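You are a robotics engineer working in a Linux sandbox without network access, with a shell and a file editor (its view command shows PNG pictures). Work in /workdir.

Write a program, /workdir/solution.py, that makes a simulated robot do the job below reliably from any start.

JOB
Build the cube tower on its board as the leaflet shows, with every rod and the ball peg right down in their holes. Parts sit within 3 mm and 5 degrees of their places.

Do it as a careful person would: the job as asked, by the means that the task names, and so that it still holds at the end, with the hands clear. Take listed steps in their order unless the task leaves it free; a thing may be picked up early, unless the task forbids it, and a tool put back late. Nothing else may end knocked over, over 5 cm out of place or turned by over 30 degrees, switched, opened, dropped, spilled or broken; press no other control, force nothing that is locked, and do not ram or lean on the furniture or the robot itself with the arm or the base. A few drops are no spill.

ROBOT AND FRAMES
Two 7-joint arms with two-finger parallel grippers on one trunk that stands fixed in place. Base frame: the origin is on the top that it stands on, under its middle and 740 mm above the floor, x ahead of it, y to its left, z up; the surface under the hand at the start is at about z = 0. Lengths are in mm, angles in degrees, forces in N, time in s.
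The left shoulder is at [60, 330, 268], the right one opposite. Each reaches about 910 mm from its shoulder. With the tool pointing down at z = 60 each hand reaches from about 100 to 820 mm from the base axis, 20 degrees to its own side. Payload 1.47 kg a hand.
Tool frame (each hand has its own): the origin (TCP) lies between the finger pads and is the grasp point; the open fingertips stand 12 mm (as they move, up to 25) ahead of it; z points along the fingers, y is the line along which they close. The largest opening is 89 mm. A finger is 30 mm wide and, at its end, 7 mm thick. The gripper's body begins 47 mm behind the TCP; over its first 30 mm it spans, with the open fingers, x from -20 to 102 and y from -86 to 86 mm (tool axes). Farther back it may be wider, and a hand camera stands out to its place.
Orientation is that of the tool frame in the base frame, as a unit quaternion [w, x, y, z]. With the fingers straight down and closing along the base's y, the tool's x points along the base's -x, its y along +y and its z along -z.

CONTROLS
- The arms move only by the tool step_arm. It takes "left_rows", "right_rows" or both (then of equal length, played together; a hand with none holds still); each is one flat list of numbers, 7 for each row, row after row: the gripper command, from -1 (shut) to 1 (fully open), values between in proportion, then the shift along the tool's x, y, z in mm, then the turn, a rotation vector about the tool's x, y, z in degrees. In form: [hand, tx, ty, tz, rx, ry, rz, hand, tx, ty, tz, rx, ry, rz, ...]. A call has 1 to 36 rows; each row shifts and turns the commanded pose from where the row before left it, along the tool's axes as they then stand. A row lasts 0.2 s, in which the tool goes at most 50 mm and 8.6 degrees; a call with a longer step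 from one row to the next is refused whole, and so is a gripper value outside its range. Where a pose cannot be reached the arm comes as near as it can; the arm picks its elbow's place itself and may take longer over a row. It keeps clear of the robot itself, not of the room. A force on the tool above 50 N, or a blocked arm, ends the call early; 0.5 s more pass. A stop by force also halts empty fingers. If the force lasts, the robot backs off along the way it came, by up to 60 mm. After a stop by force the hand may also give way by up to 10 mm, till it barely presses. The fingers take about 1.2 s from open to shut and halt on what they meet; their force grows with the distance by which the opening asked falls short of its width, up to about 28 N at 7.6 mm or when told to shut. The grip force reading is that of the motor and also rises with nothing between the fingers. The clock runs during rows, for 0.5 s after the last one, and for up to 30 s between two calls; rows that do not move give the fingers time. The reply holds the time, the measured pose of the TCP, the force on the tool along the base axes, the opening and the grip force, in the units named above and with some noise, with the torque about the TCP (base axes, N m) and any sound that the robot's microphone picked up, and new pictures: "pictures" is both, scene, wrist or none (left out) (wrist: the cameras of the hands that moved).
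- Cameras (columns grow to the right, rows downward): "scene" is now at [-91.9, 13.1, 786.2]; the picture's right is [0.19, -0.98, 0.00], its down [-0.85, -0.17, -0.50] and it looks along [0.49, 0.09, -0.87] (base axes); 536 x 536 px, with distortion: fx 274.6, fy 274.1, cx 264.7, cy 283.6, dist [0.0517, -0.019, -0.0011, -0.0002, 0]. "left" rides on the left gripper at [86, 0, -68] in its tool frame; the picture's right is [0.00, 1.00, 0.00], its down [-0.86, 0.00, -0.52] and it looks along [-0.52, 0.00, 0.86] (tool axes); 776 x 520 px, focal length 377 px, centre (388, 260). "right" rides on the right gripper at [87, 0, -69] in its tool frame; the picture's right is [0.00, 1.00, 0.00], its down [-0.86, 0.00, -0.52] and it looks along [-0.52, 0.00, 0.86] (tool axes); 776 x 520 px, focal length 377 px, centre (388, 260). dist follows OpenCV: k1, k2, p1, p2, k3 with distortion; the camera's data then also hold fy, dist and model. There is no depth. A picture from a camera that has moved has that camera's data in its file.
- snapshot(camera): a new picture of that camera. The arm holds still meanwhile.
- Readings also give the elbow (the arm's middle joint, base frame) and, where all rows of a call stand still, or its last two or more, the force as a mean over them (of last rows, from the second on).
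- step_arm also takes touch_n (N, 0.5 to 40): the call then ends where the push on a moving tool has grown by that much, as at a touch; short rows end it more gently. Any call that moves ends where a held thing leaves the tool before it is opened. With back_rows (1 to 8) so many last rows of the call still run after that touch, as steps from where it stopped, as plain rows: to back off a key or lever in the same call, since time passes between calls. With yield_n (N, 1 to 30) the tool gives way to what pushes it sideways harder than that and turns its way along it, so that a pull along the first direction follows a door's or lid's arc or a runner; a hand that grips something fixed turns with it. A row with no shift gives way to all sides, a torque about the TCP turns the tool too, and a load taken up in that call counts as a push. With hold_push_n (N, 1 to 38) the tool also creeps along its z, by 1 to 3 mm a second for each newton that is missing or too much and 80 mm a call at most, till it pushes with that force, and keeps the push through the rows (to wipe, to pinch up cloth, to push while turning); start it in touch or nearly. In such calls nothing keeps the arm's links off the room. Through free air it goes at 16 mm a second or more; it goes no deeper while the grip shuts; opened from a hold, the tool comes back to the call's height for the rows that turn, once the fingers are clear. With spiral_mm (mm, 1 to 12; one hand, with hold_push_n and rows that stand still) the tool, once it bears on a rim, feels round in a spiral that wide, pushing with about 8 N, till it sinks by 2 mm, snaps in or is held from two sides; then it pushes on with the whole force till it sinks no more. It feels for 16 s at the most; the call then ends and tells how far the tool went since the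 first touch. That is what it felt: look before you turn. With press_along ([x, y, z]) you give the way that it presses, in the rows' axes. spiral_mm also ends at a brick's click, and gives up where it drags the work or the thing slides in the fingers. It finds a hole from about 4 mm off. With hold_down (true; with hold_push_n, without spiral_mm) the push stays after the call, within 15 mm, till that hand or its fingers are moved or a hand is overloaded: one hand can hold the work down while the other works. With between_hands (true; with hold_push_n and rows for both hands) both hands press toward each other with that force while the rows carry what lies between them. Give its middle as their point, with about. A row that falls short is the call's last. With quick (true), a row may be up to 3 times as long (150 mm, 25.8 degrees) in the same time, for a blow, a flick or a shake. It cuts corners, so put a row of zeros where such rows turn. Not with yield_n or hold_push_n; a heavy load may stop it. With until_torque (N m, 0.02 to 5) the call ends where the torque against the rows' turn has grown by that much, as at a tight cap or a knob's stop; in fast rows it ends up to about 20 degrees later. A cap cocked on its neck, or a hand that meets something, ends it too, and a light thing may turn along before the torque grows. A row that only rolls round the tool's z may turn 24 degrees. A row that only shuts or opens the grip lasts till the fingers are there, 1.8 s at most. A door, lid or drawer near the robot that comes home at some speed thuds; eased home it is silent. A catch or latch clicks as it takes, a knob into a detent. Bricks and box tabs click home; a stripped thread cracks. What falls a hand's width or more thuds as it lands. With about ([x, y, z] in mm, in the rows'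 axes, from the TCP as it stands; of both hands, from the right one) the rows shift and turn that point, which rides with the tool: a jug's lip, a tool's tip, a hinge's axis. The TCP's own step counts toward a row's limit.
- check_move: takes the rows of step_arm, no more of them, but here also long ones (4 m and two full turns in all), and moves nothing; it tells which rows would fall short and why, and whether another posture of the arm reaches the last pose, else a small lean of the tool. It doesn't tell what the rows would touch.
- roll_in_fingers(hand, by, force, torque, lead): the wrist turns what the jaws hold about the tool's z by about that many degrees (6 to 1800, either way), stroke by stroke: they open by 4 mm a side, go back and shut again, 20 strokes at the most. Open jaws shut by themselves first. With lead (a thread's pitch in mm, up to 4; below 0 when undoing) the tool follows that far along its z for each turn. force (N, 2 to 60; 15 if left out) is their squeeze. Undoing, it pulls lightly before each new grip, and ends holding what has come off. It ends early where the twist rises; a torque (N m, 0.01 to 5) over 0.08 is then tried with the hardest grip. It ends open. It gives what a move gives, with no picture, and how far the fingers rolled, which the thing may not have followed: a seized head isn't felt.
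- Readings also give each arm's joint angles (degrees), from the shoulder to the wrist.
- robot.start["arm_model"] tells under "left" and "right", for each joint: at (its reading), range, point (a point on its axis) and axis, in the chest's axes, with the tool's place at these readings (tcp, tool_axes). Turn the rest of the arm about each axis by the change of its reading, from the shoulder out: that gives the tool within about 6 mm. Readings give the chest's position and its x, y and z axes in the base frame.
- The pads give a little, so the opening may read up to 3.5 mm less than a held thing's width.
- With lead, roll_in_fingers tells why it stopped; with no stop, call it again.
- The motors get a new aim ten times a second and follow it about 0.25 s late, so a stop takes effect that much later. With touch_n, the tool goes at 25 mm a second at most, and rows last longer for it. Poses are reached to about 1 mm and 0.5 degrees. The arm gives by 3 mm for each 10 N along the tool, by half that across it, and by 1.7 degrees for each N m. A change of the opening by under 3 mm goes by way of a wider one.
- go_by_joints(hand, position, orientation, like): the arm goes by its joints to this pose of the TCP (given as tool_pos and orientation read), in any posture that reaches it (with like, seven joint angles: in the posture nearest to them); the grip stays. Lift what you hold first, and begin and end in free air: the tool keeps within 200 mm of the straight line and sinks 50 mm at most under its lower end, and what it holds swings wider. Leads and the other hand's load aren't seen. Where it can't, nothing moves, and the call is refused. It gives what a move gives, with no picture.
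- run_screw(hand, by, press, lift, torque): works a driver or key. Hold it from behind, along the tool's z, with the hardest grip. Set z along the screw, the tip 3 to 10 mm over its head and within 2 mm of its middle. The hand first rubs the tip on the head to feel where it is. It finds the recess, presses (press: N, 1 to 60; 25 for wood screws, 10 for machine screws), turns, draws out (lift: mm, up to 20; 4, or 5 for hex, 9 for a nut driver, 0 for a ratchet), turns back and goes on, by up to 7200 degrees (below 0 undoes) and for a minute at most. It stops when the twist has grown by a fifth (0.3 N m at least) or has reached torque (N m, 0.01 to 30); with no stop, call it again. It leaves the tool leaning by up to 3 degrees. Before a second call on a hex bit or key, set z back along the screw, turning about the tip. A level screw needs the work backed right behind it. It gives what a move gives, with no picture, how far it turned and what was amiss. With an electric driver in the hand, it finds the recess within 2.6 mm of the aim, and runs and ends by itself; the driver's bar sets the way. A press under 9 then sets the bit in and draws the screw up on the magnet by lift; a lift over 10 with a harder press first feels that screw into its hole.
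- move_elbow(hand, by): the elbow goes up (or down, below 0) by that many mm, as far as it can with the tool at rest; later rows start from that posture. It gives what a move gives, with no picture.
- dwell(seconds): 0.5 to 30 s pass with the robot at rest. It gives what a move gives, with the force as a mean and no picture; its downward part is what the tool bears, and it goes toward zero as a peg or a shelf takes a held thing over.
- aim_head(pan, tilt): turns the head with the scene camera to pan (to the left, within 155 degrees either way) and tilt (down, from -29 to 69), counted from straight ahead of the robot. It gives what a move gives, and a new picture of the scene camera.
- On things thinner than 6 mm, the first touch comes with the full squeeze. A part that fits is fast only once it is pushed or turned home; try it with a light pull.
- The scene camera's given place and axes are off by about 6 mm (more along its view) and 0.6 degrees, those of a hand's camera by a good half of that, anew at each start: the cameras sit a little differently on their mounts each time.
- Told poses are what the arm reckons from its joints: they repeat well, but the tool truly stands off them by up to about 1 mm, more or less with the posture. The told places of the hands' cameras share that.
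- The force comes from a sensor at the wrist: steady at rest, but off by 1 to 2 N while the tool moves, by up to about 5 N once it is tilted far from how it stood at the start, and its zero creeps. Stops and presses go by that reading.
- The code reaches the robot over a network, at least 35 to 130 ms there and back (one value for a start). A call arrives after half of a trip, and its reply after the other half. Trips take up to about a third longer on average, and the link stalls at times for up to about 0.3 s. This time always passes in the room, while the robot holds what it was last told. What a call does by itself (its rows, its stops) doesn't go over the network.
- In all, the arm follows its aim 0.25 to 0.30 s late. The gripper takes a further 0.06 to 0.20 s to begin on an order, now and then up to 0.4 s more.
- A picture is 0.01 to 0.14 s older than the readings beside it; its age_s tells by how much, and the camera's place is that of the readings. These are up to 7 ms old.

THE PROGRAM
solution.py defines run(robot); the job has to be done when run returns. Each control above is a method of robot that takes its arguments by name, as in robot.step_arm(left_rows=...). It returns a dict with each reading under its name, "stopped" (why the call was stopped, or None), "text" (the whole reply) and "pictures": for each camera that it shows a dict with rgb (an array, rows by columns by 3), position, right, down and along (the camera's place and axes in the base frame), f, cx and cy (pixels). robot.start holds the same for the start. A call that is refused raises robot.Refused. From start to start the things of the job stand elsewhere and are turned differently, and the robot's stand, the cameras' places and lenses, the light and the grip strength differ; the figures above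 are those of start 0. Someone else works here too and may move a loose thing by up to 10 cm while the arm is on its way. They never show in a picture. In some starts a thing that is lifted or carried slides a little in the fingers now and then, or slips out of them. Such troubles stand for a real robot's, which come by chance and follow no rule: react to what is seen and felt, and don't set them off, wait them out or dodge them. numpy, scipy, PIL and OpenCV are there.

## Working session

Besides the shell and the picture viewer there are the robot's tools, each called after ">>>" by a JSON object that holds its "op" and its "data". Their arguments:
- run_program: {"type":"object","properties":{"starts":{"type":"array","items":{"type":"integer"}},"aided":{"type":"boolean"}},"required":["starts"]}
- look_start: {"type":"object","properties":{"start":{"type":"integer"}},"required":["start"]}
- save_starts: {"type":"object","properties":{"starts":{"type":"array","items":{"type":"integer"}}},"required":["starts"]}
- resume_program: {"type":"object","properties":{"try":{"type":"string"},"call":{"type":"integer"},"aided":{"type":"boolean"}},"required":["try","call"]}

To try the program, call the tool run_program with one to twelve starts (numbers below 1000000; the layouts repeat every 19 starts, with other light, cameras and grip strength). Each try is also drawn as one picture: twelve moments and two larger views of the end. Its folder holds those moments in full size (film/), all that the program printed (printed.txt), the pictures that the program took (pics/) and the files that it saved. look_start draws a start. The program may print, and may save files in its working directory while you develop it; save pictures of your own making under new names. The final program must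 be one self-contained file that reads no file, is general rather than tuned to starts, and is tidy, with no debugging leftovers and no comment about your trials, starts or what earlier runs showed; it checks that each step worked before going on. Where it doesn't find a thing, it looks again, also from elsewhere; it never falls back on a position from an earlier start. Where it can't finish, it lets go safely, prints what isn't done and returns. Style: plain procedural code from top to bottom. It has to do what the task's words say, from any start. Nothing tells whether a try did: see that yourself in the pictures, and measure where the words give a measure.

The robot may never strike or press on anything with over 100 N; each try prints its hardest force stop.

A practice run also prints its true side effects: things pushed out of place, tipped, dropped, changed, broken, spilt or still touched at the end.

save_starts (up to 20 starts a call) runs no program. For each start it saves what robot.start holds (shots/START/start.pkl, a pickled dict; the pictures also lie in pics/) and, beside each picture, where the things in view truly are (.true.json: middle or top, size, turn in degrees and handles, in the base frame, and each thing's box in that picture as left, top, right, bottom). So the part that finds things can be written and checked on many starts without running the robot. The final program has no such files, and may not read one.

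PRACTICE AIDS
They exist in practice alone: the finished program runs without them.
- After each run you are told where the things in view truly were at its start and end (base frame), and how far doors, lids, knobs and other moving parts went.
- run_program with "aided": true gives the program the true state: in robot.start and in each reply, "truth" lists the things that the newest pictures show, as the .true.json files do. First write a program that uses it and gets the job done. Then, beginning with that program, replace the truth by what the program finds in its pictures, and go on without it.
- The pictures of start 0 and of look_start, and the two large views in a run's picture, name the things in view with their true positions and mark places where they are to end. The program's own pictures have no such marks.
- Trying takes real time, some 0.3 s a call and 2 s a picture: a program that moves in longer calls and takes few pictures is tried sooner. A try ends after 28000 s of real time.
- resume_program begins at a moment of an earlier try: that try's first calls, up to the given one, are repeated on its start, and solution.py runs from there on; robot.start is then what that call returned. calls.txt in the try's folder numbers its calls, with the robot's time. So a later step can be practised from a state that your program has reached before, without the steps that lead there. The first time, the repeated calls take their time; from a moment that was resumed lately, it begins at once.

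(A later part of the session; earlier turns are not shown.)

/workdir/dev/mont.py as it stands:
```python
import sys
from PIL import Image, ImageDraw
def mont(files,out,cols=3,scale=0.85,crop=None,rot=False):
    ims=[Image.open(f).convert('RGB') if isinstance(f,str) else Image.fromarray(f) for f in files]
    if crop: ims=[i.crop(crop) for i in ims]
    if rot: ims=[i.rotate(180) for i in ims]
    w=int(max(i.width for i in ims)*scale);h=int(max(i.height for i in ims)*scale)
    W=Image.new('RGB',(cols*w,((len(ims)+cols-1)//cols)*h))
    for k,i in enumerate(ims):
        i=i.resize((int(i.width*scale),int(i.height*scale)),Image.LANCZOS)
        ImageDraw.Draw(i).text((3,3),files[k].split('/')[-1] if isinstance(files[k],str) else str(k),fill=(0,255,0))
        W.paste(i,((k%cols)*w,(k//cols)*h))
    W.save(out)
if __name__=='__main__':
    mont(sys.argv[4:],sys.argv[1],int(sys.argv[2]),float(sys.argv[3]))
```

>>> {"op": "run_program", "data": {"starts": [2], "aided": true}}

```text
start 2: the program ran to its end; ended at 502 s after 271 calls; force stops 1, the hardest at 50 N; side effects: none; picture: runs/004_start2/film.png
truly, at the start (base frame, mm): brown two-cube link middle [358.0, 188.0, 14.0], turned 106.0 degrees; brown two-cube link middle [444.0, 192.0, 14.0], turned -77.0 degrees; silver rod middle [200.0, -241.0, 32.0], turned -69.0 degrees; silver rod middle [216.0, -282.0, 32.0], turned -69.0 degrees; red three-cube link middle [358.0, -304.0, 14.0], turned -80.0 degrees; red three-cube link middle [446.0, -281.0, 14.0], turned -65.0 degrees; silver rod middle [232.0, -323.0, 32.0], turned -69.0 degrees; red three-cube link middle [448.0, -106.0, 14.0], turned -138.0 degrees; silver rod middle [257.0, -266.0, 32.0], turned -69.0 degrees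; brown cube middle [376.0, 318.0, 14.0], turned 121.0 degrees; yellow ball peg middle [273.0, -307.0, 29.0], turned -69.0 degrees; leaflet middle [614.0, -80.0, 133.0], turned -90.0 degrees; tower board middle [285.0, -80.0, 10.0], turned -90.0 degrees; rod rack middle [237.0, -274.0, 10.0], turned -69.0 degrees; rod rack middle [209.0, 117.0, 10.0], turned -122.0 degrees
truly, at the end (base frame, mm): silver rod middle [285.0, -79.0, 33.0], turned -112.0 degrees; silver rod middle [249.0, -127.0, 87.0], turned -120.0 degrees; silver rod middle [250.0, -26.0, 86.0], turned -110.0 degrees; silver rod middle [260.0, -65.0, 25.0], turned -56.0 degrees; brown two-cube link middle [324.0, -83.0, 49.0], turned 80.0 degrees; brown two-cube link middle [241.0, -77.0, 60.0], turned -90.0 degrees; silver rod middle [480.0, -156.0, 5.0], turned 175.0 degrees; silver rod middle [332.0, -43.0, 86.0], turned -123.0 degrees; red three-cube link middle [247.0, -188.0, 24.0], turned -2.0 degrees; red three-cube link middle [425.0, -293.0, 14.0], turned -72.0 degrees; silver rod middle [266.0, -155.0, 25.0], turned -178.0 degrees; red three-cube link middle [303.0, -12.0, 89.0], turned 14.0 degrees; silver rod middle [335.0, -129.0, 33.0], turned -66.0 degrees; brown cube middle [257.0, -97.0, 34.0], turned 10.0 degrees; rod rack middle [236.0, -274.0, 10.0], turned -70.0 degrees; rod rack middle [210.0, 118.0, 10.0], turned -121.0 degrees
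.8
lift right t 481.1 p [ 272.8 -305.8   70.9] err [-0.2  1.2 -0.1] [ 0.15  0.17 -0.  ] F [-0.2, 0.4, -0.5] None [-0.05, -0.02, 0.01] open 23.2 24.4 J [ 67 -95 -75 171 -76  97 -38] None None 3.7
lift right t 483.1 p [ 273.6 -306.2  297.5] err [ 0.6  0.8 -0.5] [ 0.07  0.25 -0.  ] F [-0.4, 0.5, -0.7] None [-0.06, -0.04, 0.0] open 23.2 24.6 J [ 85 -81 -34 142 -37 112 -33] None None 3.4
carry right t 485.1 p [286.  -78.7 298.1] err [1.  1.3 0.1] [ 0.24  0.09 -0.09] F [-0.4, 0.2, -0.4] None [-0.01, -0.05, 0.0] open 23.2 25.0 J [112 -45 -46 130 -30  86 -18] None None 2.5
17low right t 486.2 p [286.2 -79.2 280.6] err [ 1.2  0.8 -0.4] [ 0.15  0.17 -0.09] F [-0.2, 0.5, -0.6] None [-0.05, -0.02, 0.01] open 23.2 25.2 J [111 -45 -47 132 -31  83 -18] None None 2.4
17in right t 488.8 p [286.1 -79.2 258.2] err [ 1.1  0.8 -0.8] [ 0.08  0.09 -0.09] F [-0.2, 0.3, -0.6] None [-0.02, -0.03, 0.0] open 23.2 24.9 J [111 -45 -49 135 -33  80 -17] None None 3.1
   wanted z 263
push8 right t 490.8 p [285.9 -79.  233.8] err [  0.9   1.  -25.2] [ 0.08  0.09 -0.09] F [-0.2, 0.4, -0.5] [-0.16, 0.64, -0.54] [-0.05, -0.03, -0.01] open 23.2 25.2 J [110 -45 -50 139 -34  76 -17] None None 2.9
, tilt: [3.8, 54.3]
hardest press of base, trunk or arm so far: 74 N
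stops so far: 3, the hardest at 50 N
push16 right t 492.9 p [286.  -79.3 191.5] err [  0.1  -0.3 -42.3] [ 0.07  0.25 -0.09] F [-0.6, 0.5, -0.6] [-0.12, 0.85, -0.59] [-0.06, -0.08, 0.02] open 23.2 25.0 J [110 -43 -55 144 -36  69 -17] None None 2.7
push25 right t 494.9 p [286.3 -78.9 149.9] err [  0.3   0.4 -41.6] [ 0.02 -0.32 -0.  ] F [-0.3, 0.7, -0.2] [0.12, 0.93, -0.59] [-0.06, -0.04, 0.0] open 23.2 25.2 J [111 -39 -60 148 -39  60 -17] None None 3.6
open right t 496.3 p [286.4 -79.2 149.3] err [ 0.1 -0.3 -0.6] [-0.02  0.32 -0.  ] F [-0.4, 0.5, -0.3] None [-0.06, -0.06, 0.01] open 39.6 0.0 J [111 -39 -60 148 -38  60 -18] None None 2.3
17done right t 498.0 p [285.1 -80.2 305.7] err [ 0.1 -0.2 -0.3] [-0.01  0.16 -0.  ] F [-0.3, 0.6, -0.5] None [-0.06, -0.03, 0.0] open 39.6 0.0 J [110 -44 -44 129 -28  86 -19] None None 3.6
   T silver rod [285.0, -79.0, 33.0] -112.0 0
up right t 499.0 p [285.1 -79.  319.4] err [ 0.1  1.  -0.6] [-0.01  0.16 -0.  ] F [-0.1, 0.6, -0.6] None [-0.07, -0.02, 0.0] open 59.6 0.0 J [110 -43 -43 126 -28  88 -20] None None 1.1
park right t 501.6 p [ 340.1 -370.   319.6] err [ 0.1  0.  -0.4] [ 0.16 -0.    0.32] F [-0.3, 0.5, -0.6] None [-0.06, -0.03, -0.01] open 59.6 0.1 J [ 82 -76 -41 130 -44 114 -42] None None 3.1
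```

```bash
cd /workdir; sed -n 1,125p runs/004_start2/printed.txt | cut -c1-260 | sed 's/right t //; s/left t //; s/None//g; s/the force on the tool changed.*got/TOUCH/'
```

```text
up 1.0 p [414.7 205.4 319.7] err [-0.4 -0.1 -0.3] [0.   0.   0.11] F [-0.1, 0.2, 0.5]  [-0.04, 0.01, 0.0] open 60.0 0.0 J [  38  -21  -16  122   -6   78 -155]   1.0
park 4.3 p [340.2 290.2 319.6] err [ 0.2  0.2 -0.4] [ 0.08 -0.08  0.08] F [0.0, -0.1, 0.2]  [0.01, 0.01, 0.01] open 60.0 0.2 J [ 15 -39  -5 136  -3  83 -78]   2.1
up 5.5 p [ 418.4 -198.1  320.3] err [ 0.  -0.4  0.3] [-0.11  0.    0.11] F [-0.1, 0.0, -0.2]  [-0.01, -0.01, 0.0] open 60.0 0.1 J [  80  -31  -47  120  -22   83 -139]   0.8
park 8.8 p [ 339.1 -370.2  320. ] err [-0.9 -0.2  0. ] [ 0.08 -0.08 -0.08] F [-0.1, 0.0, -0.1]  [0.0, -0.01, -0.01] open 60.0 0.1 J [ 40 -48 -31 134 -23  90 -72]   3.2
===== 0 rod right
goto 10.6 p [ 241.2 -225.4  319.9] err [-0.57 -0.36 -0.1 ] [-0.26  0.02 -0.01] F [0.1, -0.1, -0.1]  [0.02, 0.02, -0.01] open 26.0 0.0 J [ 53 -56 -13 143 -11  93 -74]   1.3
0over 12.5 p [ 241.4 -225.5  123.5] err [-0.37 -0.46 -0.5 ] [ 0.11  0.2  -0.1 ] F [-0.3, 0.0, -0.1]  [0.01, -0.04, 0.0] open 26.0 0.0 J [ 49 -54 -22 174 -21  60 -74]   2.8
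0at 14.1 p [ 241.3 -225.    54. ] err [-0.47  0.04  0.  ] [ 0.06  0.1  -0.1 ] F [0.0, -0.1, 0.0]  [0.01, 0.0, 0.0] open 26.0 0.0 J [ 47 -37 -27 179 -26  38 -74]   2.0
0shut 15.6 p [ 241.3 -225.    54. ] err [-0.47  0.04  0.  ] [ 0.06  0.1  -0.1 ] F [0.0, -0.1, -0.1] [-0.05, -0.03, -0.04] [0.01, 0.02, 0.0] open 10.0 25.2 J [ 47 -37 -27 179 -26  37 -74]   2.4
lift 16.9 p [ 241.7 -225.1   70.4] err [-0.07 -0.06  0.4 ] [ 0.06  0.1  -0.1 ] F [-0.1, 0.0, -0.3]  [-0.01, -0.01, -0.01] open 10.0 24.9 J [ 47 -42 -26 178 -25  44 -74]   1.3
lift 18.1 p [ 241.2 -225.6  130.1] err [-0.57 -0.56  0.1 ] [ 0.06  0.1  -0.1 ] F [-0.1, -0.1, -0.2]  [0.01, -0.01, 0.0] open 10.0 24.5 J [ 48 -55 -22 173 -20  61 -74]   1.8
carry 20.3 p [335.5 -29.6 130. ] err [0.5 0.4 0. ] [ 0.1  -0.06 -0.1 ] F [-0.1, 0.0, -0.2]  [0.01, -0.01, 0.0] open 10.0 25.1 J [ 67  -4 -19 139  -2  45 -71]   2.2
0low 21.6 p [334.6 -30.3  72.2] err [-0.4 -0.3  0.2] [ 0.16  0.04 -0.1 ] F [0.0, 0.0, -0.2]  [0.01, 0.01, -0.01] open 10.0 24.9 J [ 66   4 -18 142   2  35 -74]   2.4
0in 23.3 p [335.3 -30.3  63. ] err [ 0.3 -0.3 13. ] [ 0.16  0.04 -0.1 ] F [-0.1, -0.1, -0.1]  [0.02, 0.0, 0.0] open 10.0 25.1 J [ 66   6 -18 142   3  33 -75] stopped in row 5 (right hand): the force on the tool changed by as much as was asked; the 
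   wanted z 54
push8 25.3 p [335.6 -30.   55. ] err [ 0.6  0.  -8. ] [ 0.06  0.1  -0.1 ] F [-2.5, -2.9, 8.3] [-1.8, -2.1, 5.67] [-0.1, 0.11, 0.0] open 10.0 25.0 J [ 65   7 -18 142   4  32 -76]   3.1
, tilt: [3.8, 54.3]
push16 27.4 p [335.6 -29.9  54.9] err [ 0.   0.1 -0.1] [ 0.06  0.1  -0.26] F [-3.3, -5.3, 15.0] [-3.92, -5.53, 15.63] [-0.18, 0.12, 0.0] open 10.0 25.2 J [ 65   7 -18 142   4  32 -76]   3.1
push25 29.4 p [334.9 -29.3  44.9] err [ -0.7   0.6 -10. ] [ 0.04 -0.16  0.41] F [-6.3, -5.2, 18.9] [-6.72, -5.54, 19.39] [-0.14, 0.2, -0.01] open 10.0 25.1 J [ 65   9 -17 142   5  30 -76]   4.2
open 31.2 p [338.1 -27.5  44.1] err [ 3.2  1.8 -0.8] [ 0.32 -0.58 -0.1 ] F [0.3, 0.0, 11.8]  [0.04, -0.06, -0.01] open 26.4 0.5 J [ 65   9 -17 142   5  29 -76]   2.1
0done 32.6 p [335.3 -30.7 123.2] err [ 0.3 -0.7 -6.8] [-0.11 -0.2  -0.1 ] F [0.0, -0.1, -0.1]  [0.01, 0.0, -0.01] open 25.6 0.0 J [ 64  -3 -17 139  -2  44 -71]   2.4
   T silver rod [335.0, -30.0, 33.0] -68.0 0
===== 1 rod right
goto 34.9 p [ 200.8 -240.8  122.3] err [ 0.11  0.01 -7.7 ] [-0.1   0.06  0.14] F [0.0, 0.2, -0.2]  [-0.03, 0.01, -0.01] open 25.6 0.1 J [ 46 -72 -18 180 -18  72 -76]   2.2
1over 35.9 p [ 199.9 -241.8  116.1] err [-0.79 -0.99 -7.9 ] [-0.2   0.11  0.14] F [-0.2, -0.1, -0.1]  [0.03, -0.01, 0.01] open 25.6 0.1 J [ 46 -71 -18 181 -18  70 -76]   2.7
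1at 37.4 p [ 200.8 -240.7   56.5] err [0.11 0.11 2.5 ] [-0.05  0.16 -0.01] F [-0.1, 0.0, -0.1]  [0.01, 0.0, 0.0] open 25.6 0.0 J [  79 -116  -83  181  -82  116  -43]   2.2
1shut 38.7 p [ 200.7 -240.9   56.3] err [ 0.01 -0.09  2.3 ] [-0.15  0.21  0.14] F [0.0, -0.1, -0.1] [0.05, -0.04, -0.12] [0.02, 0.01, -0.01] open 10.0 24.8 J [  79 -116  -83  181  -82  116  -42]   2.2
lift 40.0 p [ 200.4 -240.5   72.2] err [-0.29  0.31  2.2 ] [-0.15  0.21  0.14] F [0.0, 0.1, -0.4]  [0.0, 0.0, -0.01] open 10.0 24.7 J [  83 -113  -75  180  -75  114  -40]   1.7
lift 41.2 p [ 201.4 -240.3  131.7] err [0.71 0.51 1.7 ] [-0.15  0.21 -0.01] F [-0.1, 0.1, -0.4]  [-0.02, 0.0, -0.01] open 10.0 24.8 J [  90 -102  -52  173  -53  106  -38]   2.1
carry 43.3 p [235.4 -30.1 131. ] err [ 0.4 -0.1  1. ] [-0.05  0.16  0.14] F [-0.1, -0.1, -0.3]  [0.01, -0.01, 0.0] open 10.0 25.1 J [143 -68 -73 144 -63  82 -14]   2.4
1low 44.5 p [235.1 -30.7  73.3] err [ 0.1 -0.7  1.3] [-0.05  0.16  0.14] F [0.0, 0.1, -0.3]  [-0.01, -0.01, 0.01] open 10.0 24.8 J [145 -68 -83 147 -72  76 -12]   2.5
1in 46.7 p [235.6 -30.2  57.4] err [ 0.6 -0.2  7.4] [-0.15  0.21  0.14] F [-0.3, 0.3, 0.5]  [-0.03, 0.0, 0.0] open 10.0 24.9 J [146 -68 -86 147 -74  74 -12] stopped in row 8 (right hand): the force on the tool changed by as much as was asked; the c
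   wanted z 54
push8 48.8 p [235.8 -29.8  57.3] err [ 0.8  0.2 -0.1] [-0.2   0.11  0.14] F [-1.0, -3.4, 10.2] [-0.76, -1.8, 7.94] [-0.16, 0.02, 0.0] open 10.0 24.9 J [146 -68 -86 147 -74  74 -12]   4.0
, tilt: [3.8, 54.3]
push16 50.9 p [235.9 -29.8  57.2] err [ 0.1  0.  -0.1] [-0.2   0.11 -0.27] F [-1.4, -3.3, 14.8] [-1.4, -3.6, 15.67] [-0.15, 0.05, 0.0] open 10.0 25.3 J [146 -68 -86 147 -74  73 -11]   3.0
push25 52.9 p [235.  -28.9  48.9] err [-0.9  0.9 -8.3] [ 0.57  0.08 -0.27] F [-2.0, -4.2, 18.5] [-2.31, -4.04, 18.87] [-0.13, 0.04, 0.01] open 10.0 24.8 J [146 -68 -88 147 -76  72 -11]   4.1
open 55.3 p [235.9 -29.4  44.5] err [ 0.9 -0.5 -4.4] [-0.21 -0.15  0.24] F [0.5, -0.7, 9.4]  [0.12, 0.03, 0.08] open 26.4 0.4 J [147 -67 -89 147 -76  72 -11]   3.6
1done 56.8 p [235.3 -31.  121.8] err [ 0.3 -1.  -8.2] [-0.21 -0.15  0.24] F [0.0, 0.1, -0.3]  [-0.01, 0.01, 0.0] open 25.6 0.0 J [143 -66 -74 145 -64  80 -14]   2.6
   T silver rod [235.0, -30.0, 33.0] -69.0 0
===== 2 rod right
goto 58.8 p [ 258.3 -267.2  123.2] err [ 0.76 -1.08 -6.8 ] [-0.36 -0.3   0.15] F [0.1, 0.0, -0.3]  [0.0, 0.01, 0.0] open 25.6 0.1 J [ 81 -94 -60 168 -61 100 -37]   2.0
2over 59.9 p [ 259.3 -266.8  116.9] err [ 1.76 -0.68 -7.1 ] [-0.46 -0.24  0.15] F [0.1, 0.2, -0.1]  [-0.03, 0.01, 0.0] open 25.6 0.0 J [ 81 -94 -61 169 -63 100 -38]   2.8
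2at 61.5 p [ 258.6 -267.    47.1] err [ 1.06 -0.88 -6.9 ] [-0.3  -0.21  0.15] F [0.1, 0.0, -0.1]  [0.0, 0.02, 0.0] open 25.6 0.1 J [ 75 -92 -82 174 -82  93 -39]   2.4
2shut 63.0 p [ 258.7 -267.    47.1] err [ 1.16 -0.88 -6.9 ] [-0.36 -0.3   0.15] F [0.1, 0.2, -0.2] [0.12, 0.1, -0.2] [-0.02, 0.03, 0.0] open 10.0 25.0 J [ 75 -92 -82 174 -82  93 -39]   2.4
lift 64.2 p [ 259.1 -267.    63.4] err [ 1.56 -0.88 -6.6 ] [-0.36 -0.3   0.15] F [0.2, 0.2, -0.5]  [-0.03, 0.04, 0.0] open 10.0 24.1 J [ 76 -93 -76 173 -77  95 -39]   1.7
lift 65.5 p [ 258.6 -266.6  123.8] err [ 1.06 -0.48 -6.2 ] [-0.36 -0.3   0.15] F [0.0, 0.3, -0.4]  [-0.04, 0.01, 0.0] open 10.0 24.7 J [ 82 -94 -60 168 -61 100 -37]   2.2
carry 67.1 p [ 335.6 -130.   121.9] err [ 0.6  0.  -8.1] [-0.36 -0.3   0.15] F [0.1, 0.2, -0.3]  [-0.02, 0.01, 0.01] open 10.0 25.7 J [120 -75 -73 146 -68  87 -20]   2.5
2low 68.4 p [ 335.8 -130.9   64.3] err [ 0.8 -0.9 -7.7] [-0.36 -0.3   0.15] F [0.1, 0.1, -0.5]  [-0.01, 0.01, 0.0] open 10.0 24.3 J [121 -76 -84 148 -77  82 -19]   2.5
2in 70.0 p [ 336.1 -130.8   57. ] err [ 1.1 -0.8  7. ] [-0.36 -0.3   0.15] F [0.1, -0.1, 0.1]  [-0.03, 0.03, 0.01] open 10.0 24.4 J [121 -76 -85 148 -78  81 -19] stopped in row 5 (right hand): the force on the tool changed by as much as was asked; 
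   wanted z 54
push8 72.0 p [ 336.2 -131.    56.7] err [ 1.2 -1.  -0.3] [-0.36 -0.3   0.15] F [-1.6, -2.5, 7.5] [-1.55, -2.52, 7.36] [-0.09, 0.09, 0.01] open 10.0 24.7 J [121 -76 -85 148 -78  81 -19]   3.8
, tilt: [3.8, 54.3]
push16 74.1 p [ 336.3 -131.4   49.8] err [ 0.1 -0.4 -6.9] [-0.05  0.32  0.22] F [-0.8, -1.4, 0.5] [-2.76, -3.99, 12.26] [-0.07, 0.04, 0.01] open 10.0 25.2 J [121 -76 -86 148 -79  80 -20]   3.0
push25 76.1 p [ 336.  -130.7   46.2] err [-0.3  0.7 -3.6] [ 0.19 -0.13 -0.1 ] F [-4.5, -8.0, 23.6] [-4.53, -7.83, 22.42] [-0.18, 0.17, 0.02] open 10.0 25.4 J [121 -76 -87 148 -80  79 -19]   4.0
open 78.4 p [ 337.8 -129.8   43.5] err [ 1.8  0.9 -2.7] [-0.04 -0.25 -0.26] F [-0.5, -2.1, 16.3]  [-0.03, 0.01, 0.03] open 27.6 1.9 J [122 -75 -88 148 -80  78 -19]   3.9
2done 79.9 p [ 334.8 -130.1  120.6] err [-0.2 -0.1 -9.4] [-0.16 -0.03 -0.26] F [0.0, 0.1, -0.4]  [-0.01, 0.02, 0.01] open 25.6 0.1 J [120 -74 -74 146 -68  86 -20]   2.5
   T silver rod [335.0, -129.0, 33.0] -69.0 0
===== 3 rod right
goto 81.7 p [ 216.4 -281.2  120.6] err [-0.06  0.68 -9.4 ] [-0.14 -0.18 -0.01] F [0.0, 0.1, -0.4]  [-0.01, -0.01, 0.02] open 25.6 0.0 J [  71 -102  -54  176  -55  105  -40]   1.5
3over 82.8 p [ 216.9 -282.4  114.7] err [ 0.44 -0.52 -9.3 ] [-0.32 -0.05  0.15] F [0.1, 0.0, -0.2]  [0.02, 0.01, 0.01] open 25.6 0.1 J [  69 -101  -55  176  -56  103  -41]   2.4
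3at 84.2 p [ 217.2 -281.4   61.5] err [0.74 0.48 7.5 ] [-0.07 -0.09  0.15] F [0.1, 0.1, -0.2]  [-0.01, 0.01, 0.0] open 25.6 0.1 J [  64 -116  -80  181  -80  116  -42]   1.9
3shut 85.8 p [ 217.3 -281.6   61.4] err [0.84 0.28 7.4 ] [-0.16 -0.02  0.15] F [0.0, 0.1, -0.2] [-0.09, 0.05, -0.24] [-0.01, 0.0, -0.01] open 10.0 25.1 J [  64 -116  -80  181  -80  116  -42]   2.3
lift 87.0 p [ 217.3 -281.2   77.6] err [0.84 0.68 7.6 ] [-0.16 -0.02  0.15] F [0.0, -0.1, -0.4]  [0.03, 0.0, 0.0] open 10.0 24.8 J [  68 -113  -72  180  -72  113  -40]   1.7
lift 88.3 p [ 217.4 -281.9  137.3] err [ 0.94 -0.02  7.3 ] [-0.25  0.04  0.15] F [0.1, 0.0, -0.4]  [0.01, 0.01, 0.0] open 10.0 24.7 J [  74 -101  -50  173  -51  106  -39]   2.4
carry 90.0 p [ 236.2 -129.5  136.4] err [1.2 0.5 6.4] [-0.16 -0.02  0.15] F [0.0, -0.1, -0.5]  [0.01, -0.01, 0.01] open 10.0 25.1 J [114 -69 -60 159 -55  80 -12]   2.3
3low 91.3 p [ 236.2 -130.    79.3] err [1.2 0.  7.3] [-0.16 -0.02  0.15] F [0.0, 0.0, -0.3]  [0.01, 0.0, 0.01] open 10.0 24.8 J [115 -66 -73 162 -66  72 -10]   2.5
3in 93.0 p [ 235.7 -130.1   70.8] err [ 0.7 -0.1 20.8] [-0.16 -0.02  0.15] F [0.0, 0.3, -0.4]  [-0.03, 0.0, 0.01] open 10.0 25.3 J [115 -65 -75 163 -68  70 -10] stopped in row 5 (right hand): the force on the tool changed by as much as was asked; t
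   wanted z 54
push8 95.0 p [ 236.  -129.6   62.1] err [ 1.   0.4 -8.7] [-0.32 -0.05  0.15] F [-1.2, -1.5, 6.7] [-0.91, -0.98, 4.8] [-0.06, 0.06, 0.01] open 10.0 24.6 J [116 -64 -77 163 -69  69 -10]   3.6
, tilt: [3.8, 54.3]
push16 97.1 p [ 236.1 -129.5   61.8] err [ 0.1  0.1 -0.3] [0.14 0.18 0.15] F [-2.9, -3.0, 17.6] [-2.62, -3.43, 15.78] [-0.09, 0.16, 0.01] open 10.0 24.7 J [115 -64 -77 163 -70  68 -10]   3.1
push25 99.1 p [ 235.9 -128.8   55.7] err [-0.2  0.7 -6.1] [ 0.36  0.3  -0.42] F [-3.6, -2.3, 18.7] [-3.73, -2.92, 19.72] [-0.06, 0.15, 0.0] open 10.0 24.6 J [116 -63 -79 163 -71  67  -9]   3.4
open 101.4 p [ 236.5 -129.7   48.9] err [ 0.6 -0.9 -6.8] [-0.18 -0.44  0.15] F [-0.1, 0.2, -0.1]  [-0.02, -0.01, 0.0] open 25.6 0.1 J [117 -62 -80 163 -72  66  -9]   2.5
3done 102.6 p [ 234.9 -131.1  123.2] err [-0.1 -1.1 -6.8] [-0.18 -0.44  0.15] F [-0.1, 0.1, -0.3]  [0.0, 0.0, 0.0] open 25.6 0.1 J [112 -67 -62 160 -57  78 -12]   1.9
   T silver rod [236.0, -130.0, 33.0] -69.0 0
===== 4 brown left
up 104.5 p [ 233.3 -129.3  313. ] err [-1.7  0.7 -7. ] [-0.18 -0.44  0.15] F [-0.2, 0.1, -0.2]  [0.0, -0.02, 0.0] open 59.6 0.1 J [118 -64 -38 136 -34 100 -15]   1.3
park 106.7 p [ 338.8 -369.6  314.7] err [-1.2  0.4 -5.3] [-0.32 -0.49  0.  ] F [-0.1, 0.1, -0.3]  [0.01, -0.02, 0.01] open 59.6 0.1 J [ 94 -86 -39 130 -50 124 -32]   3.2
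goto 108.2 p [358.4 187.1 319.2] err [ 0.4 -0.9 -0.8] [0.07 0.09 0.01] F [0.4, 0.5, 0.5]  [-0.07, 0.07, 0.0] open 30.0 0.1 J [ 16 -29   8 129   4  80 -52]   1.7
4over 110.2 p [359.3 188.3  97.4] err [ 1.3  0.3 -0.6] [ 0.09 -0.07  0.01] F [0.7, 0.1, 0.4]  [-0.02, 0.11, 0.01] open 30.0 0.2 J [ 16 -14  10 155   3  38 -51]   2.7
4at 111.9 p [358.6 188.   27.4] err [ 0.6  0.  -0.6] [ 0.09 -0.07  0.01] F [0.4, 0.2, 0.3]  [-0.04, 0.06, 0.0] open 30.0 0.0 J [ 15   0  10 158   0  22 -48]   2.3
4shut 113.4 p [358.6 188.1  27.4] err [ 0.6  0.1 -0.6] [ 0.09 -0.07  0.01] F [0.6, 0.2, 0.6] [0.3, 0.14, 0.42] [-0.04, 0.07, 0.0] open 9.6 25.0 J [ 15   0  10 158   0  22 -48]   2.5
lift 114.6 p [358.9 188.6  43.3] err [ 0.9  0.6 -0.7] [ 0.09 -0.07  0.01] F [-0.1, 0.4, 0.0]  [-0.06, -0.01, 0.01] open 9.6 24.8 J [ 15  -4  10 157   1  26 -49]   1.5
lift 116.1 p [358.4 188.6 129.7] err [ 0.4  0.6 -0.3] [ 0.09 -0.07  0.01] F [0.4, 0.4, -0.7]  [-0.05, 0.07, 0.0] open 9.6 24.8 J [ 16 -19   9 153   4  45 -52]   1.8
carry 118.3 p [335.5 -79.7 128.9] err [ 0.5  0.3 -1.1] [ 0.24 -0.08  0.16] F [0.0, 0.3, -0.2]  [-0.04, 0.02, 0.0] open 9.6 24.6 J [ 31  13  26 120  -8  49 -28]   2.9
4low 119.4 p [336.2 -79.2  88.9] err [ 1.2  0.8 -1.1] [ 0.24 -0.08  0.16] F [0.1, 0.1, 0.0]  [-0.02, 0.02, 0.01] open 9.6 24.7 J [ 32  17  25 122 -11  43 -26]   2.0
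4in 121.6 p [336.2 -79.7  73.4] err [1.2 0.3 5.4] [ 0.24 -0.08  0.16] F [0.5, 0.4, 0.9]  [-0.08, 0.08, 0.01] open 9.6 25.0 J [ 32  19  24 122 -12  41 -25] stopped in row 8 (left hand): the force on the tool changed by as much as was asked; the comma
   wanted z 72
push8 123.7 p [336.8 -80.7  73.3] err [ 1.8 -0.7 -0.1] [ 0.08 -0.24  0.16] F [-0.6, 1.2, 8.1] [-0.53, 1.07, 6.97] [0.03, 0.12, 0.01] open 9.6 24.3 J [ 32  19  24 122 -12  41 -25]   2.3
, tilt: [3.8, 54.3]
push16 125.7 p [338.2 -81.5  73.2] err [ 1.4 -0.8 -0.1] [ 0.08 -0.4   0.08] F [-0.4, 3.1, 15.2] [-0.92, 3.33, 15.03] [0.08, 0.08, 0.01] open 9.6 25.1 J [ 33  20  24 122 -13  41 -25]   4.0
push25 127.7 p [339.8 -83.1  68.8] err [ 1.6 -1.6 -4.4] [-0.81  0.    0.  ] F [0.5, 3.0, 22.0] [0.08, 3.75, 21.79] [0.02, 0.1, 0.02] open 9.6 24.6 J [ 32  20  24 122 -12  40 -26]   3.8
open 130.0 p [335.7 -79.7  56.8] err [ -4.1   3.4 -12. ] [0.73 0.57 0.  ] F [0.3, 0.1, 0.4]  [-0.02, 0.06, 0.01] open 30.4 0.0 J [ 33  22  24 122 -13  40 -25]   2.6
4done 131.4 p [331.8 -78.  129.9] err [ -3.2   2.  -12.1] [0.65 0.49 0.  ] F [0.7, 0.3, 0.1]  [-0.05, 0.13, 0.01] open 30.4 0.0 J [ 31  13  27 120  -7  50 -28]   1.9
   T brown two-cube link [335.0, -79.0, 60.0] 90.0 0
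===== 5 brown left
goto 134.1 p [441.9 194.6 132.2] err [-2.1  2.6 -9.8] [ 0.59  0.56 -0.02] F [0.4, 0.1, 0.5]  [-0.02, 0.06, 0.01] open 30.4 0.0 J [ 10  -4  10 138   0  46 -58]   2.2
5over 135.3 p [441.7 194.8  88.4] err [-2.3  2.8 -9.6] [ 0.75  0.57 -0.09] F [0.4, 0.2, 0.4]  [-0.02, 0.07, 0.02] open 30.4 0.0 J [ 10   2  10 140  -1  39 -56]   1.7
5at 137.0 p [441.7 194.7  25.5] err [-2.3  2.7 -2.5] [ 0.75  0.57 -0.09] F [0.1, 0.5, 0.7]  [-0.05, 0.02, 0.01] open 30.4 0.1 J [ 10  12   9 142  -5  27 -54] stopped in row 5 (left hand): the force on the tool passed its limit at 50 N (the readings 
5shut 138.3 p [443.3 192.   27.6] err [-0.7  0.  -0.4] [ 0.23  0.11 -0.09] F [0.6, -0.1, 0.6]  [0.01, 0.1, 0.01] open 9.6 25.4 J [ 10  11   9 142  -4  27 -54]   2.3
lift 139.6 p [443.4 192.1  43.3] err [-0.6  0.1 -0.7] [ 0.23  0.11 -0.09] F [0.6, 0.1, -0.1]  [-0.02, 0.09, 0.0] open 9.6 25.1 J [ 10   9  10 142  -3  30 -55]   1.2
lift 141.1 p [444.  192.7 142.4] err [0.  0.7 0.4] [ 0.07  0.09 -0.09] F [0.2, 0.2, -0.2]  [-0.04, 0.04, 0.01] open 9.6 24.8 J [  9  -5  10 137   1  48 -58]   2.6
carry 143.7 p [234.6 -79.7 142.5] err [-0.4  0.3  0.5] [0.   0.   0.08] F [0.4, 0.4, -0.2]  [-0.07, 0.06, 0.01] open 9.6 25.3 J [ 31   2  36 130  -2  48 -22]   2.6
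5low 145.0 p [234.5 -79.7  90.6] err [-0.5  0.3  0.6] [0.08 0.08 0.16] F [0.1, 0.0, 0.0]  [0.0, 0.03, 0.01] open 9.6 24.6 J [ 32   9  35 133  -8  40 -17]   2.1
5in 147.2 p [234.8 -80.3  73.8] err [-0.2 -0.3  5.8] [ 0.16 -0.    0.16] F [0.1, 0.2, 1.3]  [0.07, 0.01, 0.0] open 9.6 24.9 J [ 33  12  34 133 -11  38 -15] stopped in row 8 (left hand): the force on the tool changed by as much as was asked; the comm
   wanted z 72
push8 149.3 p [235.8 -80.4  73.6] err [ 0.8 -0.4 -0.2] [ 0.08 -0.08  0.16] F [0.4, 0.9, 7.1] [0.2, 1.07, 6.65] [0.16, 0.07, 0.01] open 9.6 25.0 J [ 33  12  34 133 -11  38 -15]   4.8
, tilt: [3.8, 54.3]
stops so far: 1, the hardest at 50 N
push16 151.3 p [236.8 -81.7  73.2] err [ 1.  -1.3 -0.4] [-0.24 -0.08  0.  ] F [-0.2, 2.8, 14.9] [-0.27, 3.54, 15.33] [0.13, 0.1, 0.01] open 9.6 24.7 J [ 33  12  34 133 -11  37 -15]   3.1
push25 153.4 p [238.  -83.3  68.5] err [ 1.2 -1.6 -4.7] [-0.41 -0.08  0.16] F [-0.5, 3.4, 22.1] [-0.24, 4.29, 21.71] [0.02, 0.07, 0.02] open 9.6 24.8 J [ 33  13  33 133 -12  36 -14]   3.6
open 155.7 p [234.9 -79.4  57.8] err [ -3.1   3.9 -10.7] [ 0.49  0.49 -0.4 ] F [0.3, 0.1, 0.5]  [-0.01, 0.06, 0.01] open 30.4 0.1 J [ 34  15  33 133 -13  36 -14]   2.5
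5done 157.0 p [232.7 -77.3 130.9] err [ -2.3   2.7 -11.1] [ 0.49  0.32 -0.49] F [0.1, 0.0, 0.4]  [-0.01, 0.02, 0.01] open 30.4 0.1 J [ 31   4  36 131  -3  47 -22]   2.3
   T brown two-cube link [236.0, -79.0, 60.0] -90.0 0
===== 6 rod left
goto 159.4 p [202.2  70.6 132.6] err [-2.14  2.57 -9.4 ] [ 0.53  0.25 -0.14] F [0.4, 0.2, 0.3]  [-0.03, 0.06, 0.01] open 26.4 0.0 J [  40  -28   22  158   13   49 -100]   1.7
6over 160.5 p [202.1  71.6 114.4] err [-2.24  3.57 -9.6 ] [ 0.53  0.25 -0.03] F [0.5, 0.1, 0.6]  [-0.02, 0.08, 0.01] open 26.4 0.1 J [  40  -25   22  160   13   45 -100]   1.6
6at 162.2 p [201.4  71.4  45.4] err [-2.94  3.37 -8.6 ] [ 0.53  0.25 -0.03] F [-0.1, 0.8, 3.2]  [-0.05, 0.06, 0.02] open 26.4 0.1 J [ 38 -11  26 164  10  27 -97]   3.0
6shut 163.6 p [201.6  70.7  45.1] err [-2.74  2.67 -8.9 ] [ 0.3   0.2  -0.14] F [1.4, -1.7, 3.2] [0.78, -0.67, 3.21] [-0.07, 0.06, -0.01] open 10.0 24.8 J [ 38 -11  26 164  10  27 -97]   3.5
lift 164.9 p [201.6  71.9  60.3] err [-2.74  3.87 -9.7 ] [ 0.42  0.23 -0.03] F [0.3, 0.1, 0.3]  [-0.02, 0.05, 0.0] open 10.0 24.7 J [ 39 -15  25 163  12  31 -98]   1.7
lift 166.1 p [202.5  71.1 132.6] err [-1.84  3.07 -9.4 ] [ 0.42  0.23 -0.03] F [0.2, 0.1, 0.4]  [0.0, 0.03, 0.01] open 10.0 24.3 J [  41  -28   21  158   13   49 -100]   1.9
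carry 168.0 p [333.  -27.3 130.7] err [ -2.    2.7 -11.3] [ 0.42  0.23 -0.03] F [0.1, 0.2, 0.4]  [-0.04, 0.03, 0.01] open 10.0 24.6 J [ 33   4  20 129  -2  47 -97]   1.9
6low 169.0 p [332.5 -27.7 112.6] err [ -2.5   2.3 -11.4] [ 0.42  0.23 -0.14] F [0.4, 0.3, 0.6]  [-0.05, 0.07, 0.01] open 10.0 25.0 J [ 33   6  20 130  -3  44 -96]   1.9
6in 170.5 p [332.8 -28.6 108.6] err [-2.2  1.4  6.6] [ 0.42  0.23 -0.03] F [0.4, -0.1, 0.5]  [0.01, 0.07, 0.01] open 10.0 25.3 J [ 33   7  20 130  -4  44 -96] stopped in row 4 (left hand): the force on the tool changed by as much as was asked; the c
```

```bash
cd /workdir; python3 -c "
import pickle,sys
sys.path.insert(0,'dev')
from mont import mont
L=pickle.load(open('runs/004_start2/log.pkl','rb'))
D={t:[v for k,v in r['pictures'].items()][0]['rgb'] for t,r in L if r['pictures']}
mont([D[k] for k in ['4over','4shut','4low','4done','10over','10shut','10low','16over','16shut','17over','17shut','17done']],'v/a.png',3,0.85)
"; grep -n -i 'sound\|thud\|click\|left the\|leaves' runs/004_start2/printed.txt | cut -c1-400| head; python3 -c "
import pickle
L=pickle.load(open('/workdir/runs/004_start2/log.pkl','rb'))
ks=set()
for t,r in L:
    for k in r:
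        if k not in ks and not k.startswith(('stopped in','left_','right_')): ks.add(k); print(t,repr(k),str(r[k])[:100] if k not in('pictures','truth','text','arm_model') else '')
print(set((r['stopped'] or '').split(':',1)[-1] for t,r in L))
print([r['text'].split('head pan')[1] for t,r in L if t in('1at','3at')])
"
```

```text
133:6done left t 180.1 p [333.1 -28.  123.8] err [ -1.9   2.  -54.2] [ 0.44  0.11 -0.03] F [0.0, 0.1, 2.1] None [-0.05, 0.0, 0.02] open 25.6 0.1 J [ 32   5  21 130  -3  46 -96] stopped in row 3 (left hand): the held thing left the tool; the commanded pose is now the measured one None 2.4
286:lift right t 391.3 p [ 446.  -282.2  200.3] err [  0.   -1.2 -29.7] [ 0.17 -0.38  0.07] F [-0.7, 0.6, -0.8] None [-0.06, -0.08, 0.02] open 0.0 20.5 J [ 68 -26 -56 135 -24  62  92] stopped in row 6 (right hand): the held thing left the tool; the commanded pose is now the measured one None 1.9
start 'stopped' None
start 'text' 
start 't' 0.0
start 'chest position' [-0.0, 0.1, 268.0]
start 'chest axes' [[1.0, 0.0004, 0.0], [-0.0004, 1.0, 0.0], [0.0, 0.0, 1.0]]
start 'head pan, tilt' [3.8, 54.3]
start 'truth' 
start 'pictures' 
start 'arm_model' 
up "left joints allow a turn about the tool's z of" [20.0, -360.0]
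up "right joints allow a turn about the tool's z of" [340.0, -80.0]
1at 'right hand out of reach, approached as far as the arm can' row 4 (row 4: joint 2, 4 at its end (1 is at the shoulder); short by 9.0 mm and 0.0 degrees)
5at 'stops so far' 1, the hardest at 50 N
goto 'the left forearm leant on something, up to 77 N' 
goto 'hardest press of base, trunk or arm so far' 74 N
goto 'the left forearm leant on something, up to 21 N' 
end 'taken' 
{'', ' the force on the tool passed its limit at 50 N (the readings are from after the stop); the commanded pose is now the measured one', ' the arm was blocked (forearm on something outside); the commanded pose is now the measured one', " the force on the tool changed by as much as was asked; the commanded pose now lies on the row's line, as far along as the tool got", ' the held thing left the tool; the commanded pose is now the measured one'}
[', tilt: [3.8, 54.3]', ', tilt: [3.8, 54.3]']
```

View /workdir/v/a.png

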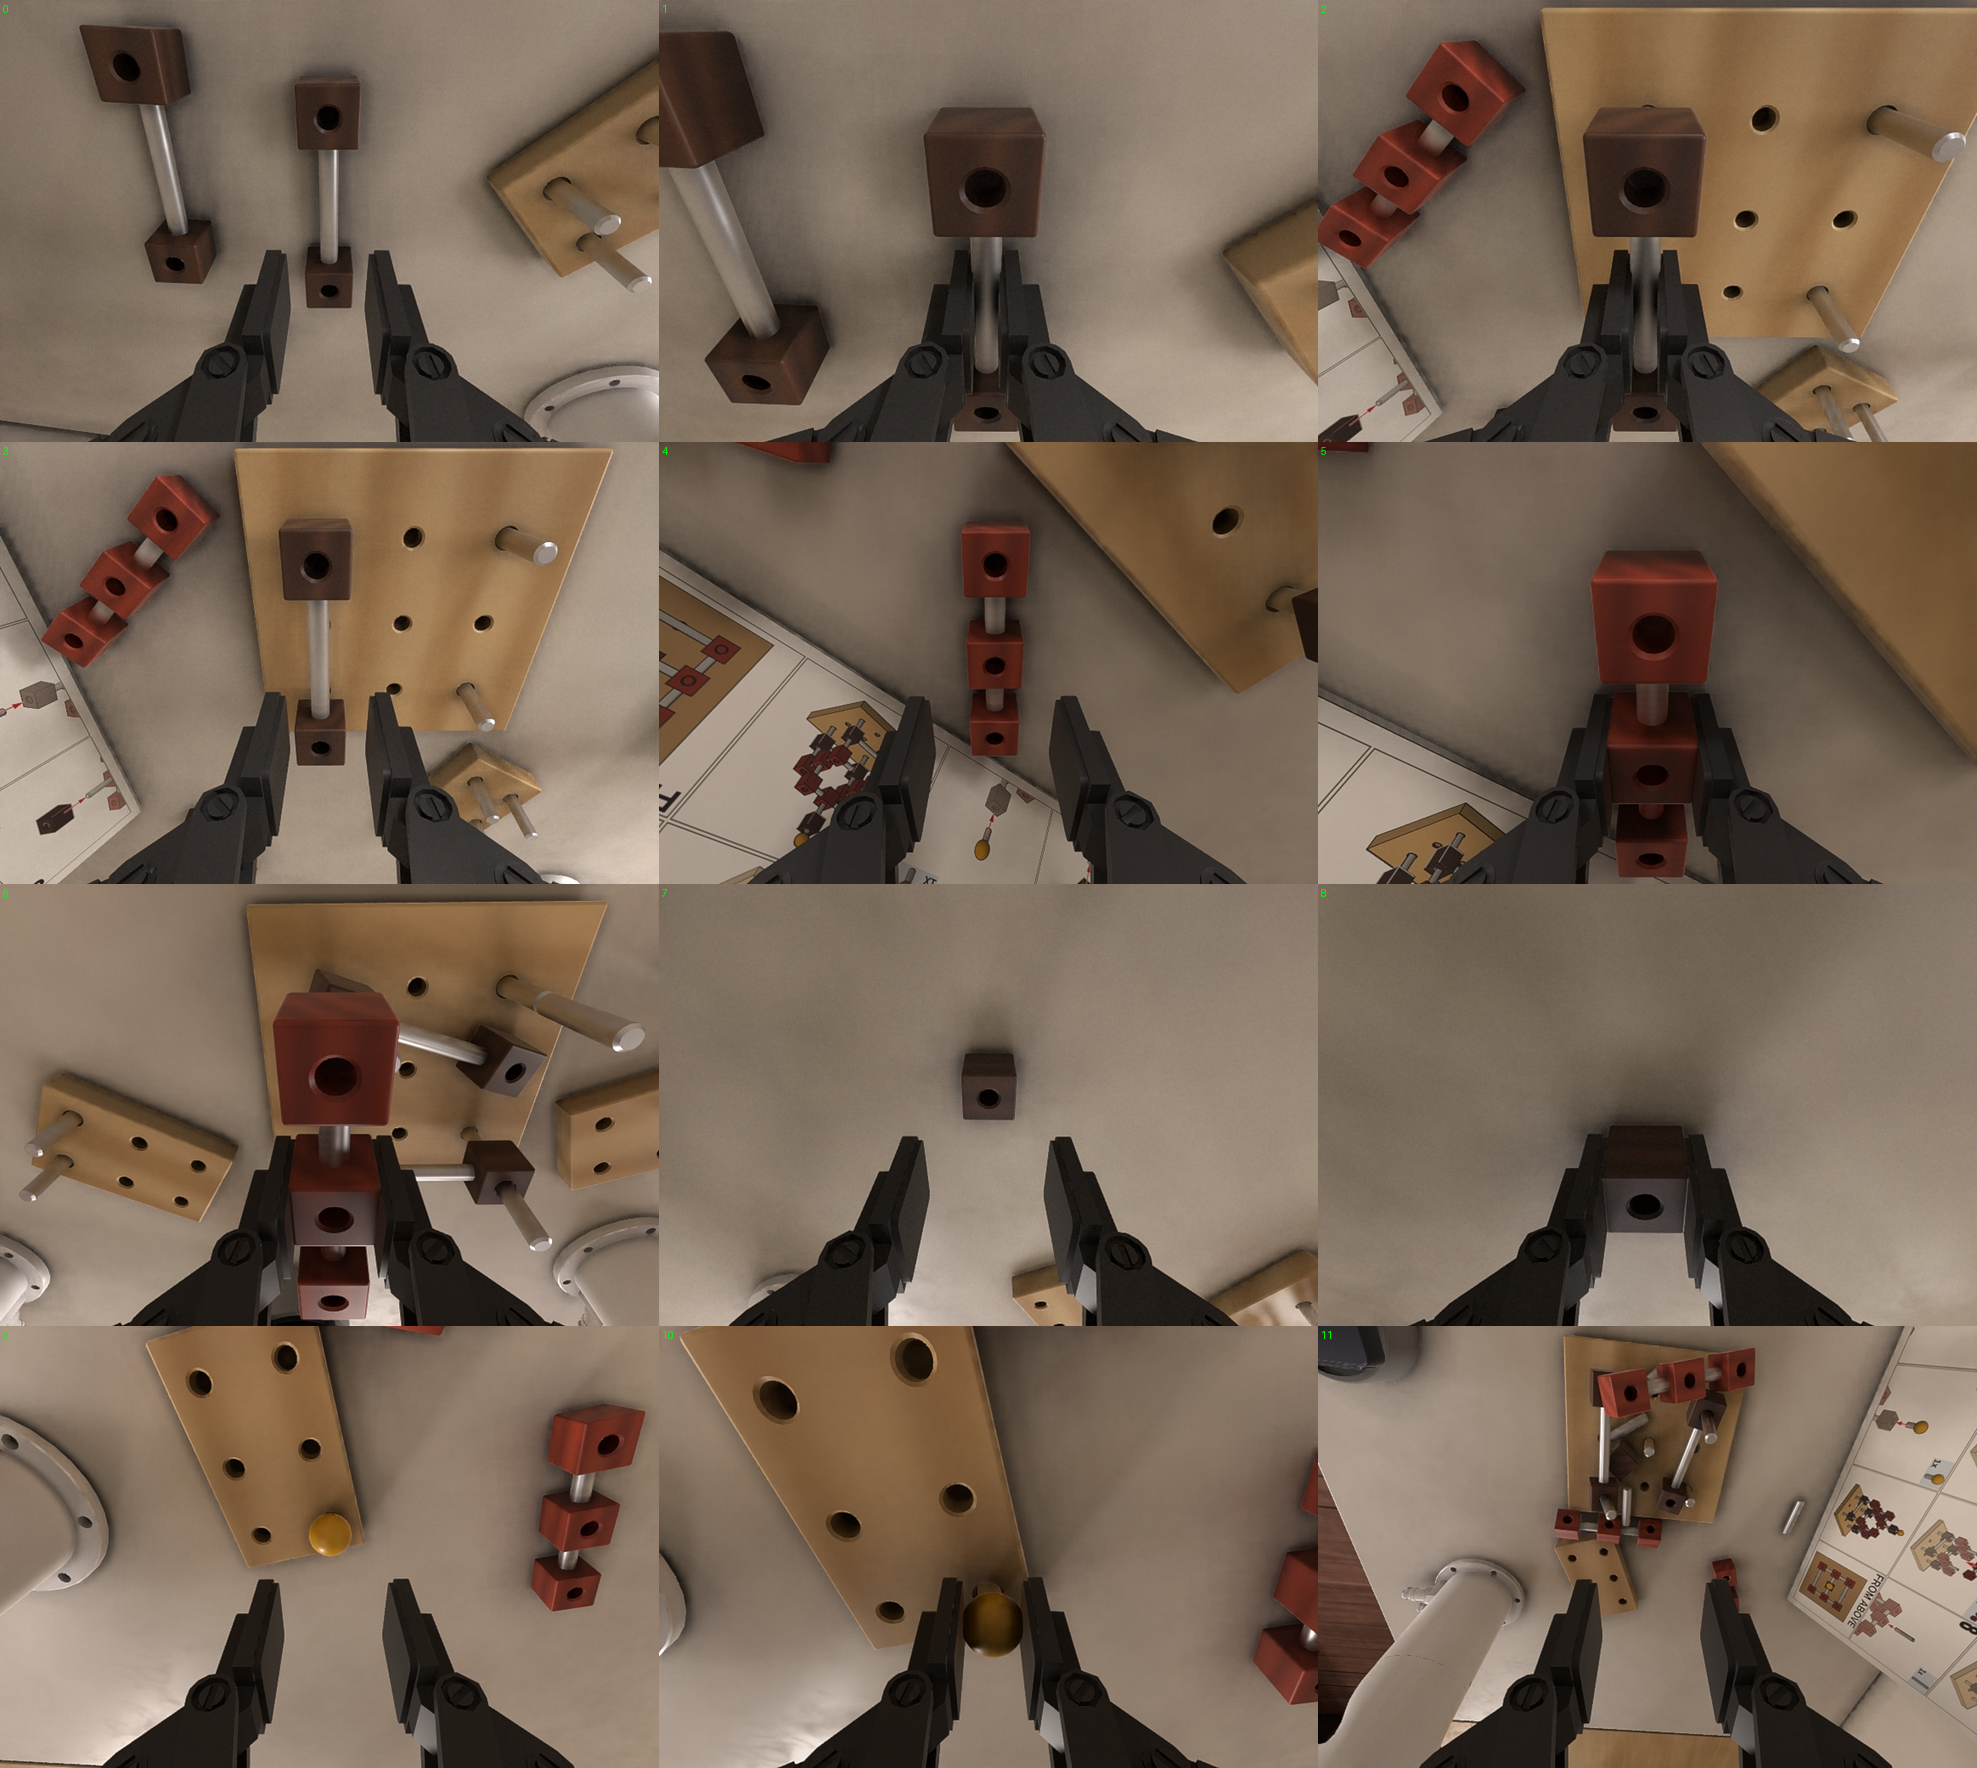

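```bash
cd /workdir; python3 -c "
import pickle
L=pickle.load(open('/workdir/runs/004_start2/log.pkl','rb'))
for i,(t,r) in enumerate(L):
    if any('leant' in k for k in r):
        for t,r in L[i-2:i+2]: print(t,r['left_tool_pos'],r['left_joint angles'],r['left_elbow'],r['stopped'])
        print()
"
cat > dev/ortho0.py <<'E'
import pickle,numpy as np,cv2
tiles=[]
for i in range(19):
    d=pickle.load(open(f'shots/{i}/start.pkl','rb'));c=d['pictures']['scene']
    xs=np.arange(1000,-200,-3.5);ys=np.arange(850,-850,-3.5)
    X,Y=np.meshgrid(xs,ys,indexing='ij');P=np.stack([X,Y,0*X],-1)-c['position']
    R=np.array([c['right'],c['down'],c['along']]);Q=(P@R.T).reshape(-1,3)
    K=np.array([[c['f'],0,c['cx']],[0,c['fy'],c['cy']],[0,0,1]])
    uv,_=cv2.projectPoints(Q,np.zeros(3),np.zeros(3),K,c['dist']);uv=uv.reshape(*X.shape,2).astype(np.float32)
    o=cv2.remap(c['rgb'],uv[...,0],uv[...,1],cv2.INTER_CUBIC)
    o=np.clip(o*(150/np.median(o)),0,255).astype(np.uint8)
    for v in (-600,600,700): cv2.line(o,(int((850-v)/3.5),0),(int((850-v)/3.5),400),(0,255,255),1)
    for v in (0,700,800): cv2.line(o,(0,int((1000-v)/3.5)),(500,int((1000-v)/3.5)),(0,255,255),1)
    cv2.putText(o,str(i),(5,20),0,.7,(0,0,255),2)
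    tiles.append(o)
tiles.append(tiles[0]*0)
cv2.imwrite('v/a.png',np.vstack([np.hstack(tiles[k*4:k*4+4]) for k in range(5)])[...,::-1])
E
python3 dev/ortho0.py
```

```text
open [333.2, -126.3, 78.4] [36.7, 25.5, 24.2, 111.7, -14.0, 46.8, -74.5] [182.9, 212.1, 511.9] None
8done [332.6, -125.0, 161.7] [34.7, 17.8, 26.9, 107.5, -9.4, 58.0, -77.5] [157.1, 234.0, 533.1] None
goto [187.1, 130.3, 164.9] [34.3, -48.7, 22.8, 163.7, 18.3, 64.9, -105.6] [-107.1, 418.9, 498.1] stopped in row 9 (left hand): the arm was blocked (forearm on something outside); the commanded pose is now the measured one
9over [190.4, 128.7, 124.2] [35.3, -43.6, 24.4, 168.6, 20.8, 54.3, -106.3] [-89.0, 409.1, 512.9] None

up [337.6, 292.5, 309.6] [5.2, -38.8, 2.4, 136.9, 0.5, 82.6, -83.3] [-81.9, 341.2, 528.8] None
park [337.6, 292.5, 309.6] [5.2, -38.8, 2.4, 136.9, 0.5, 82.6, -83.3] [-81.9, 341.2, 528.8] None
goto [213.7, 172.5, 309.1] [23.7, -53.6, 13.7, 143.2, 10.1, 90.4, -103.7] [-133.1, 401.0, 482.9] stopped in row 7 (left hand): the arm was blocked (forearm on something outside); the commanded pose is now the measured one
15over [213.4, 167.2, 124.6] [28.5, -48.3, 21.2, 171.3, 18.7, 56.7, -104.2] [-113.1, 402.0, 499.1] None
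```

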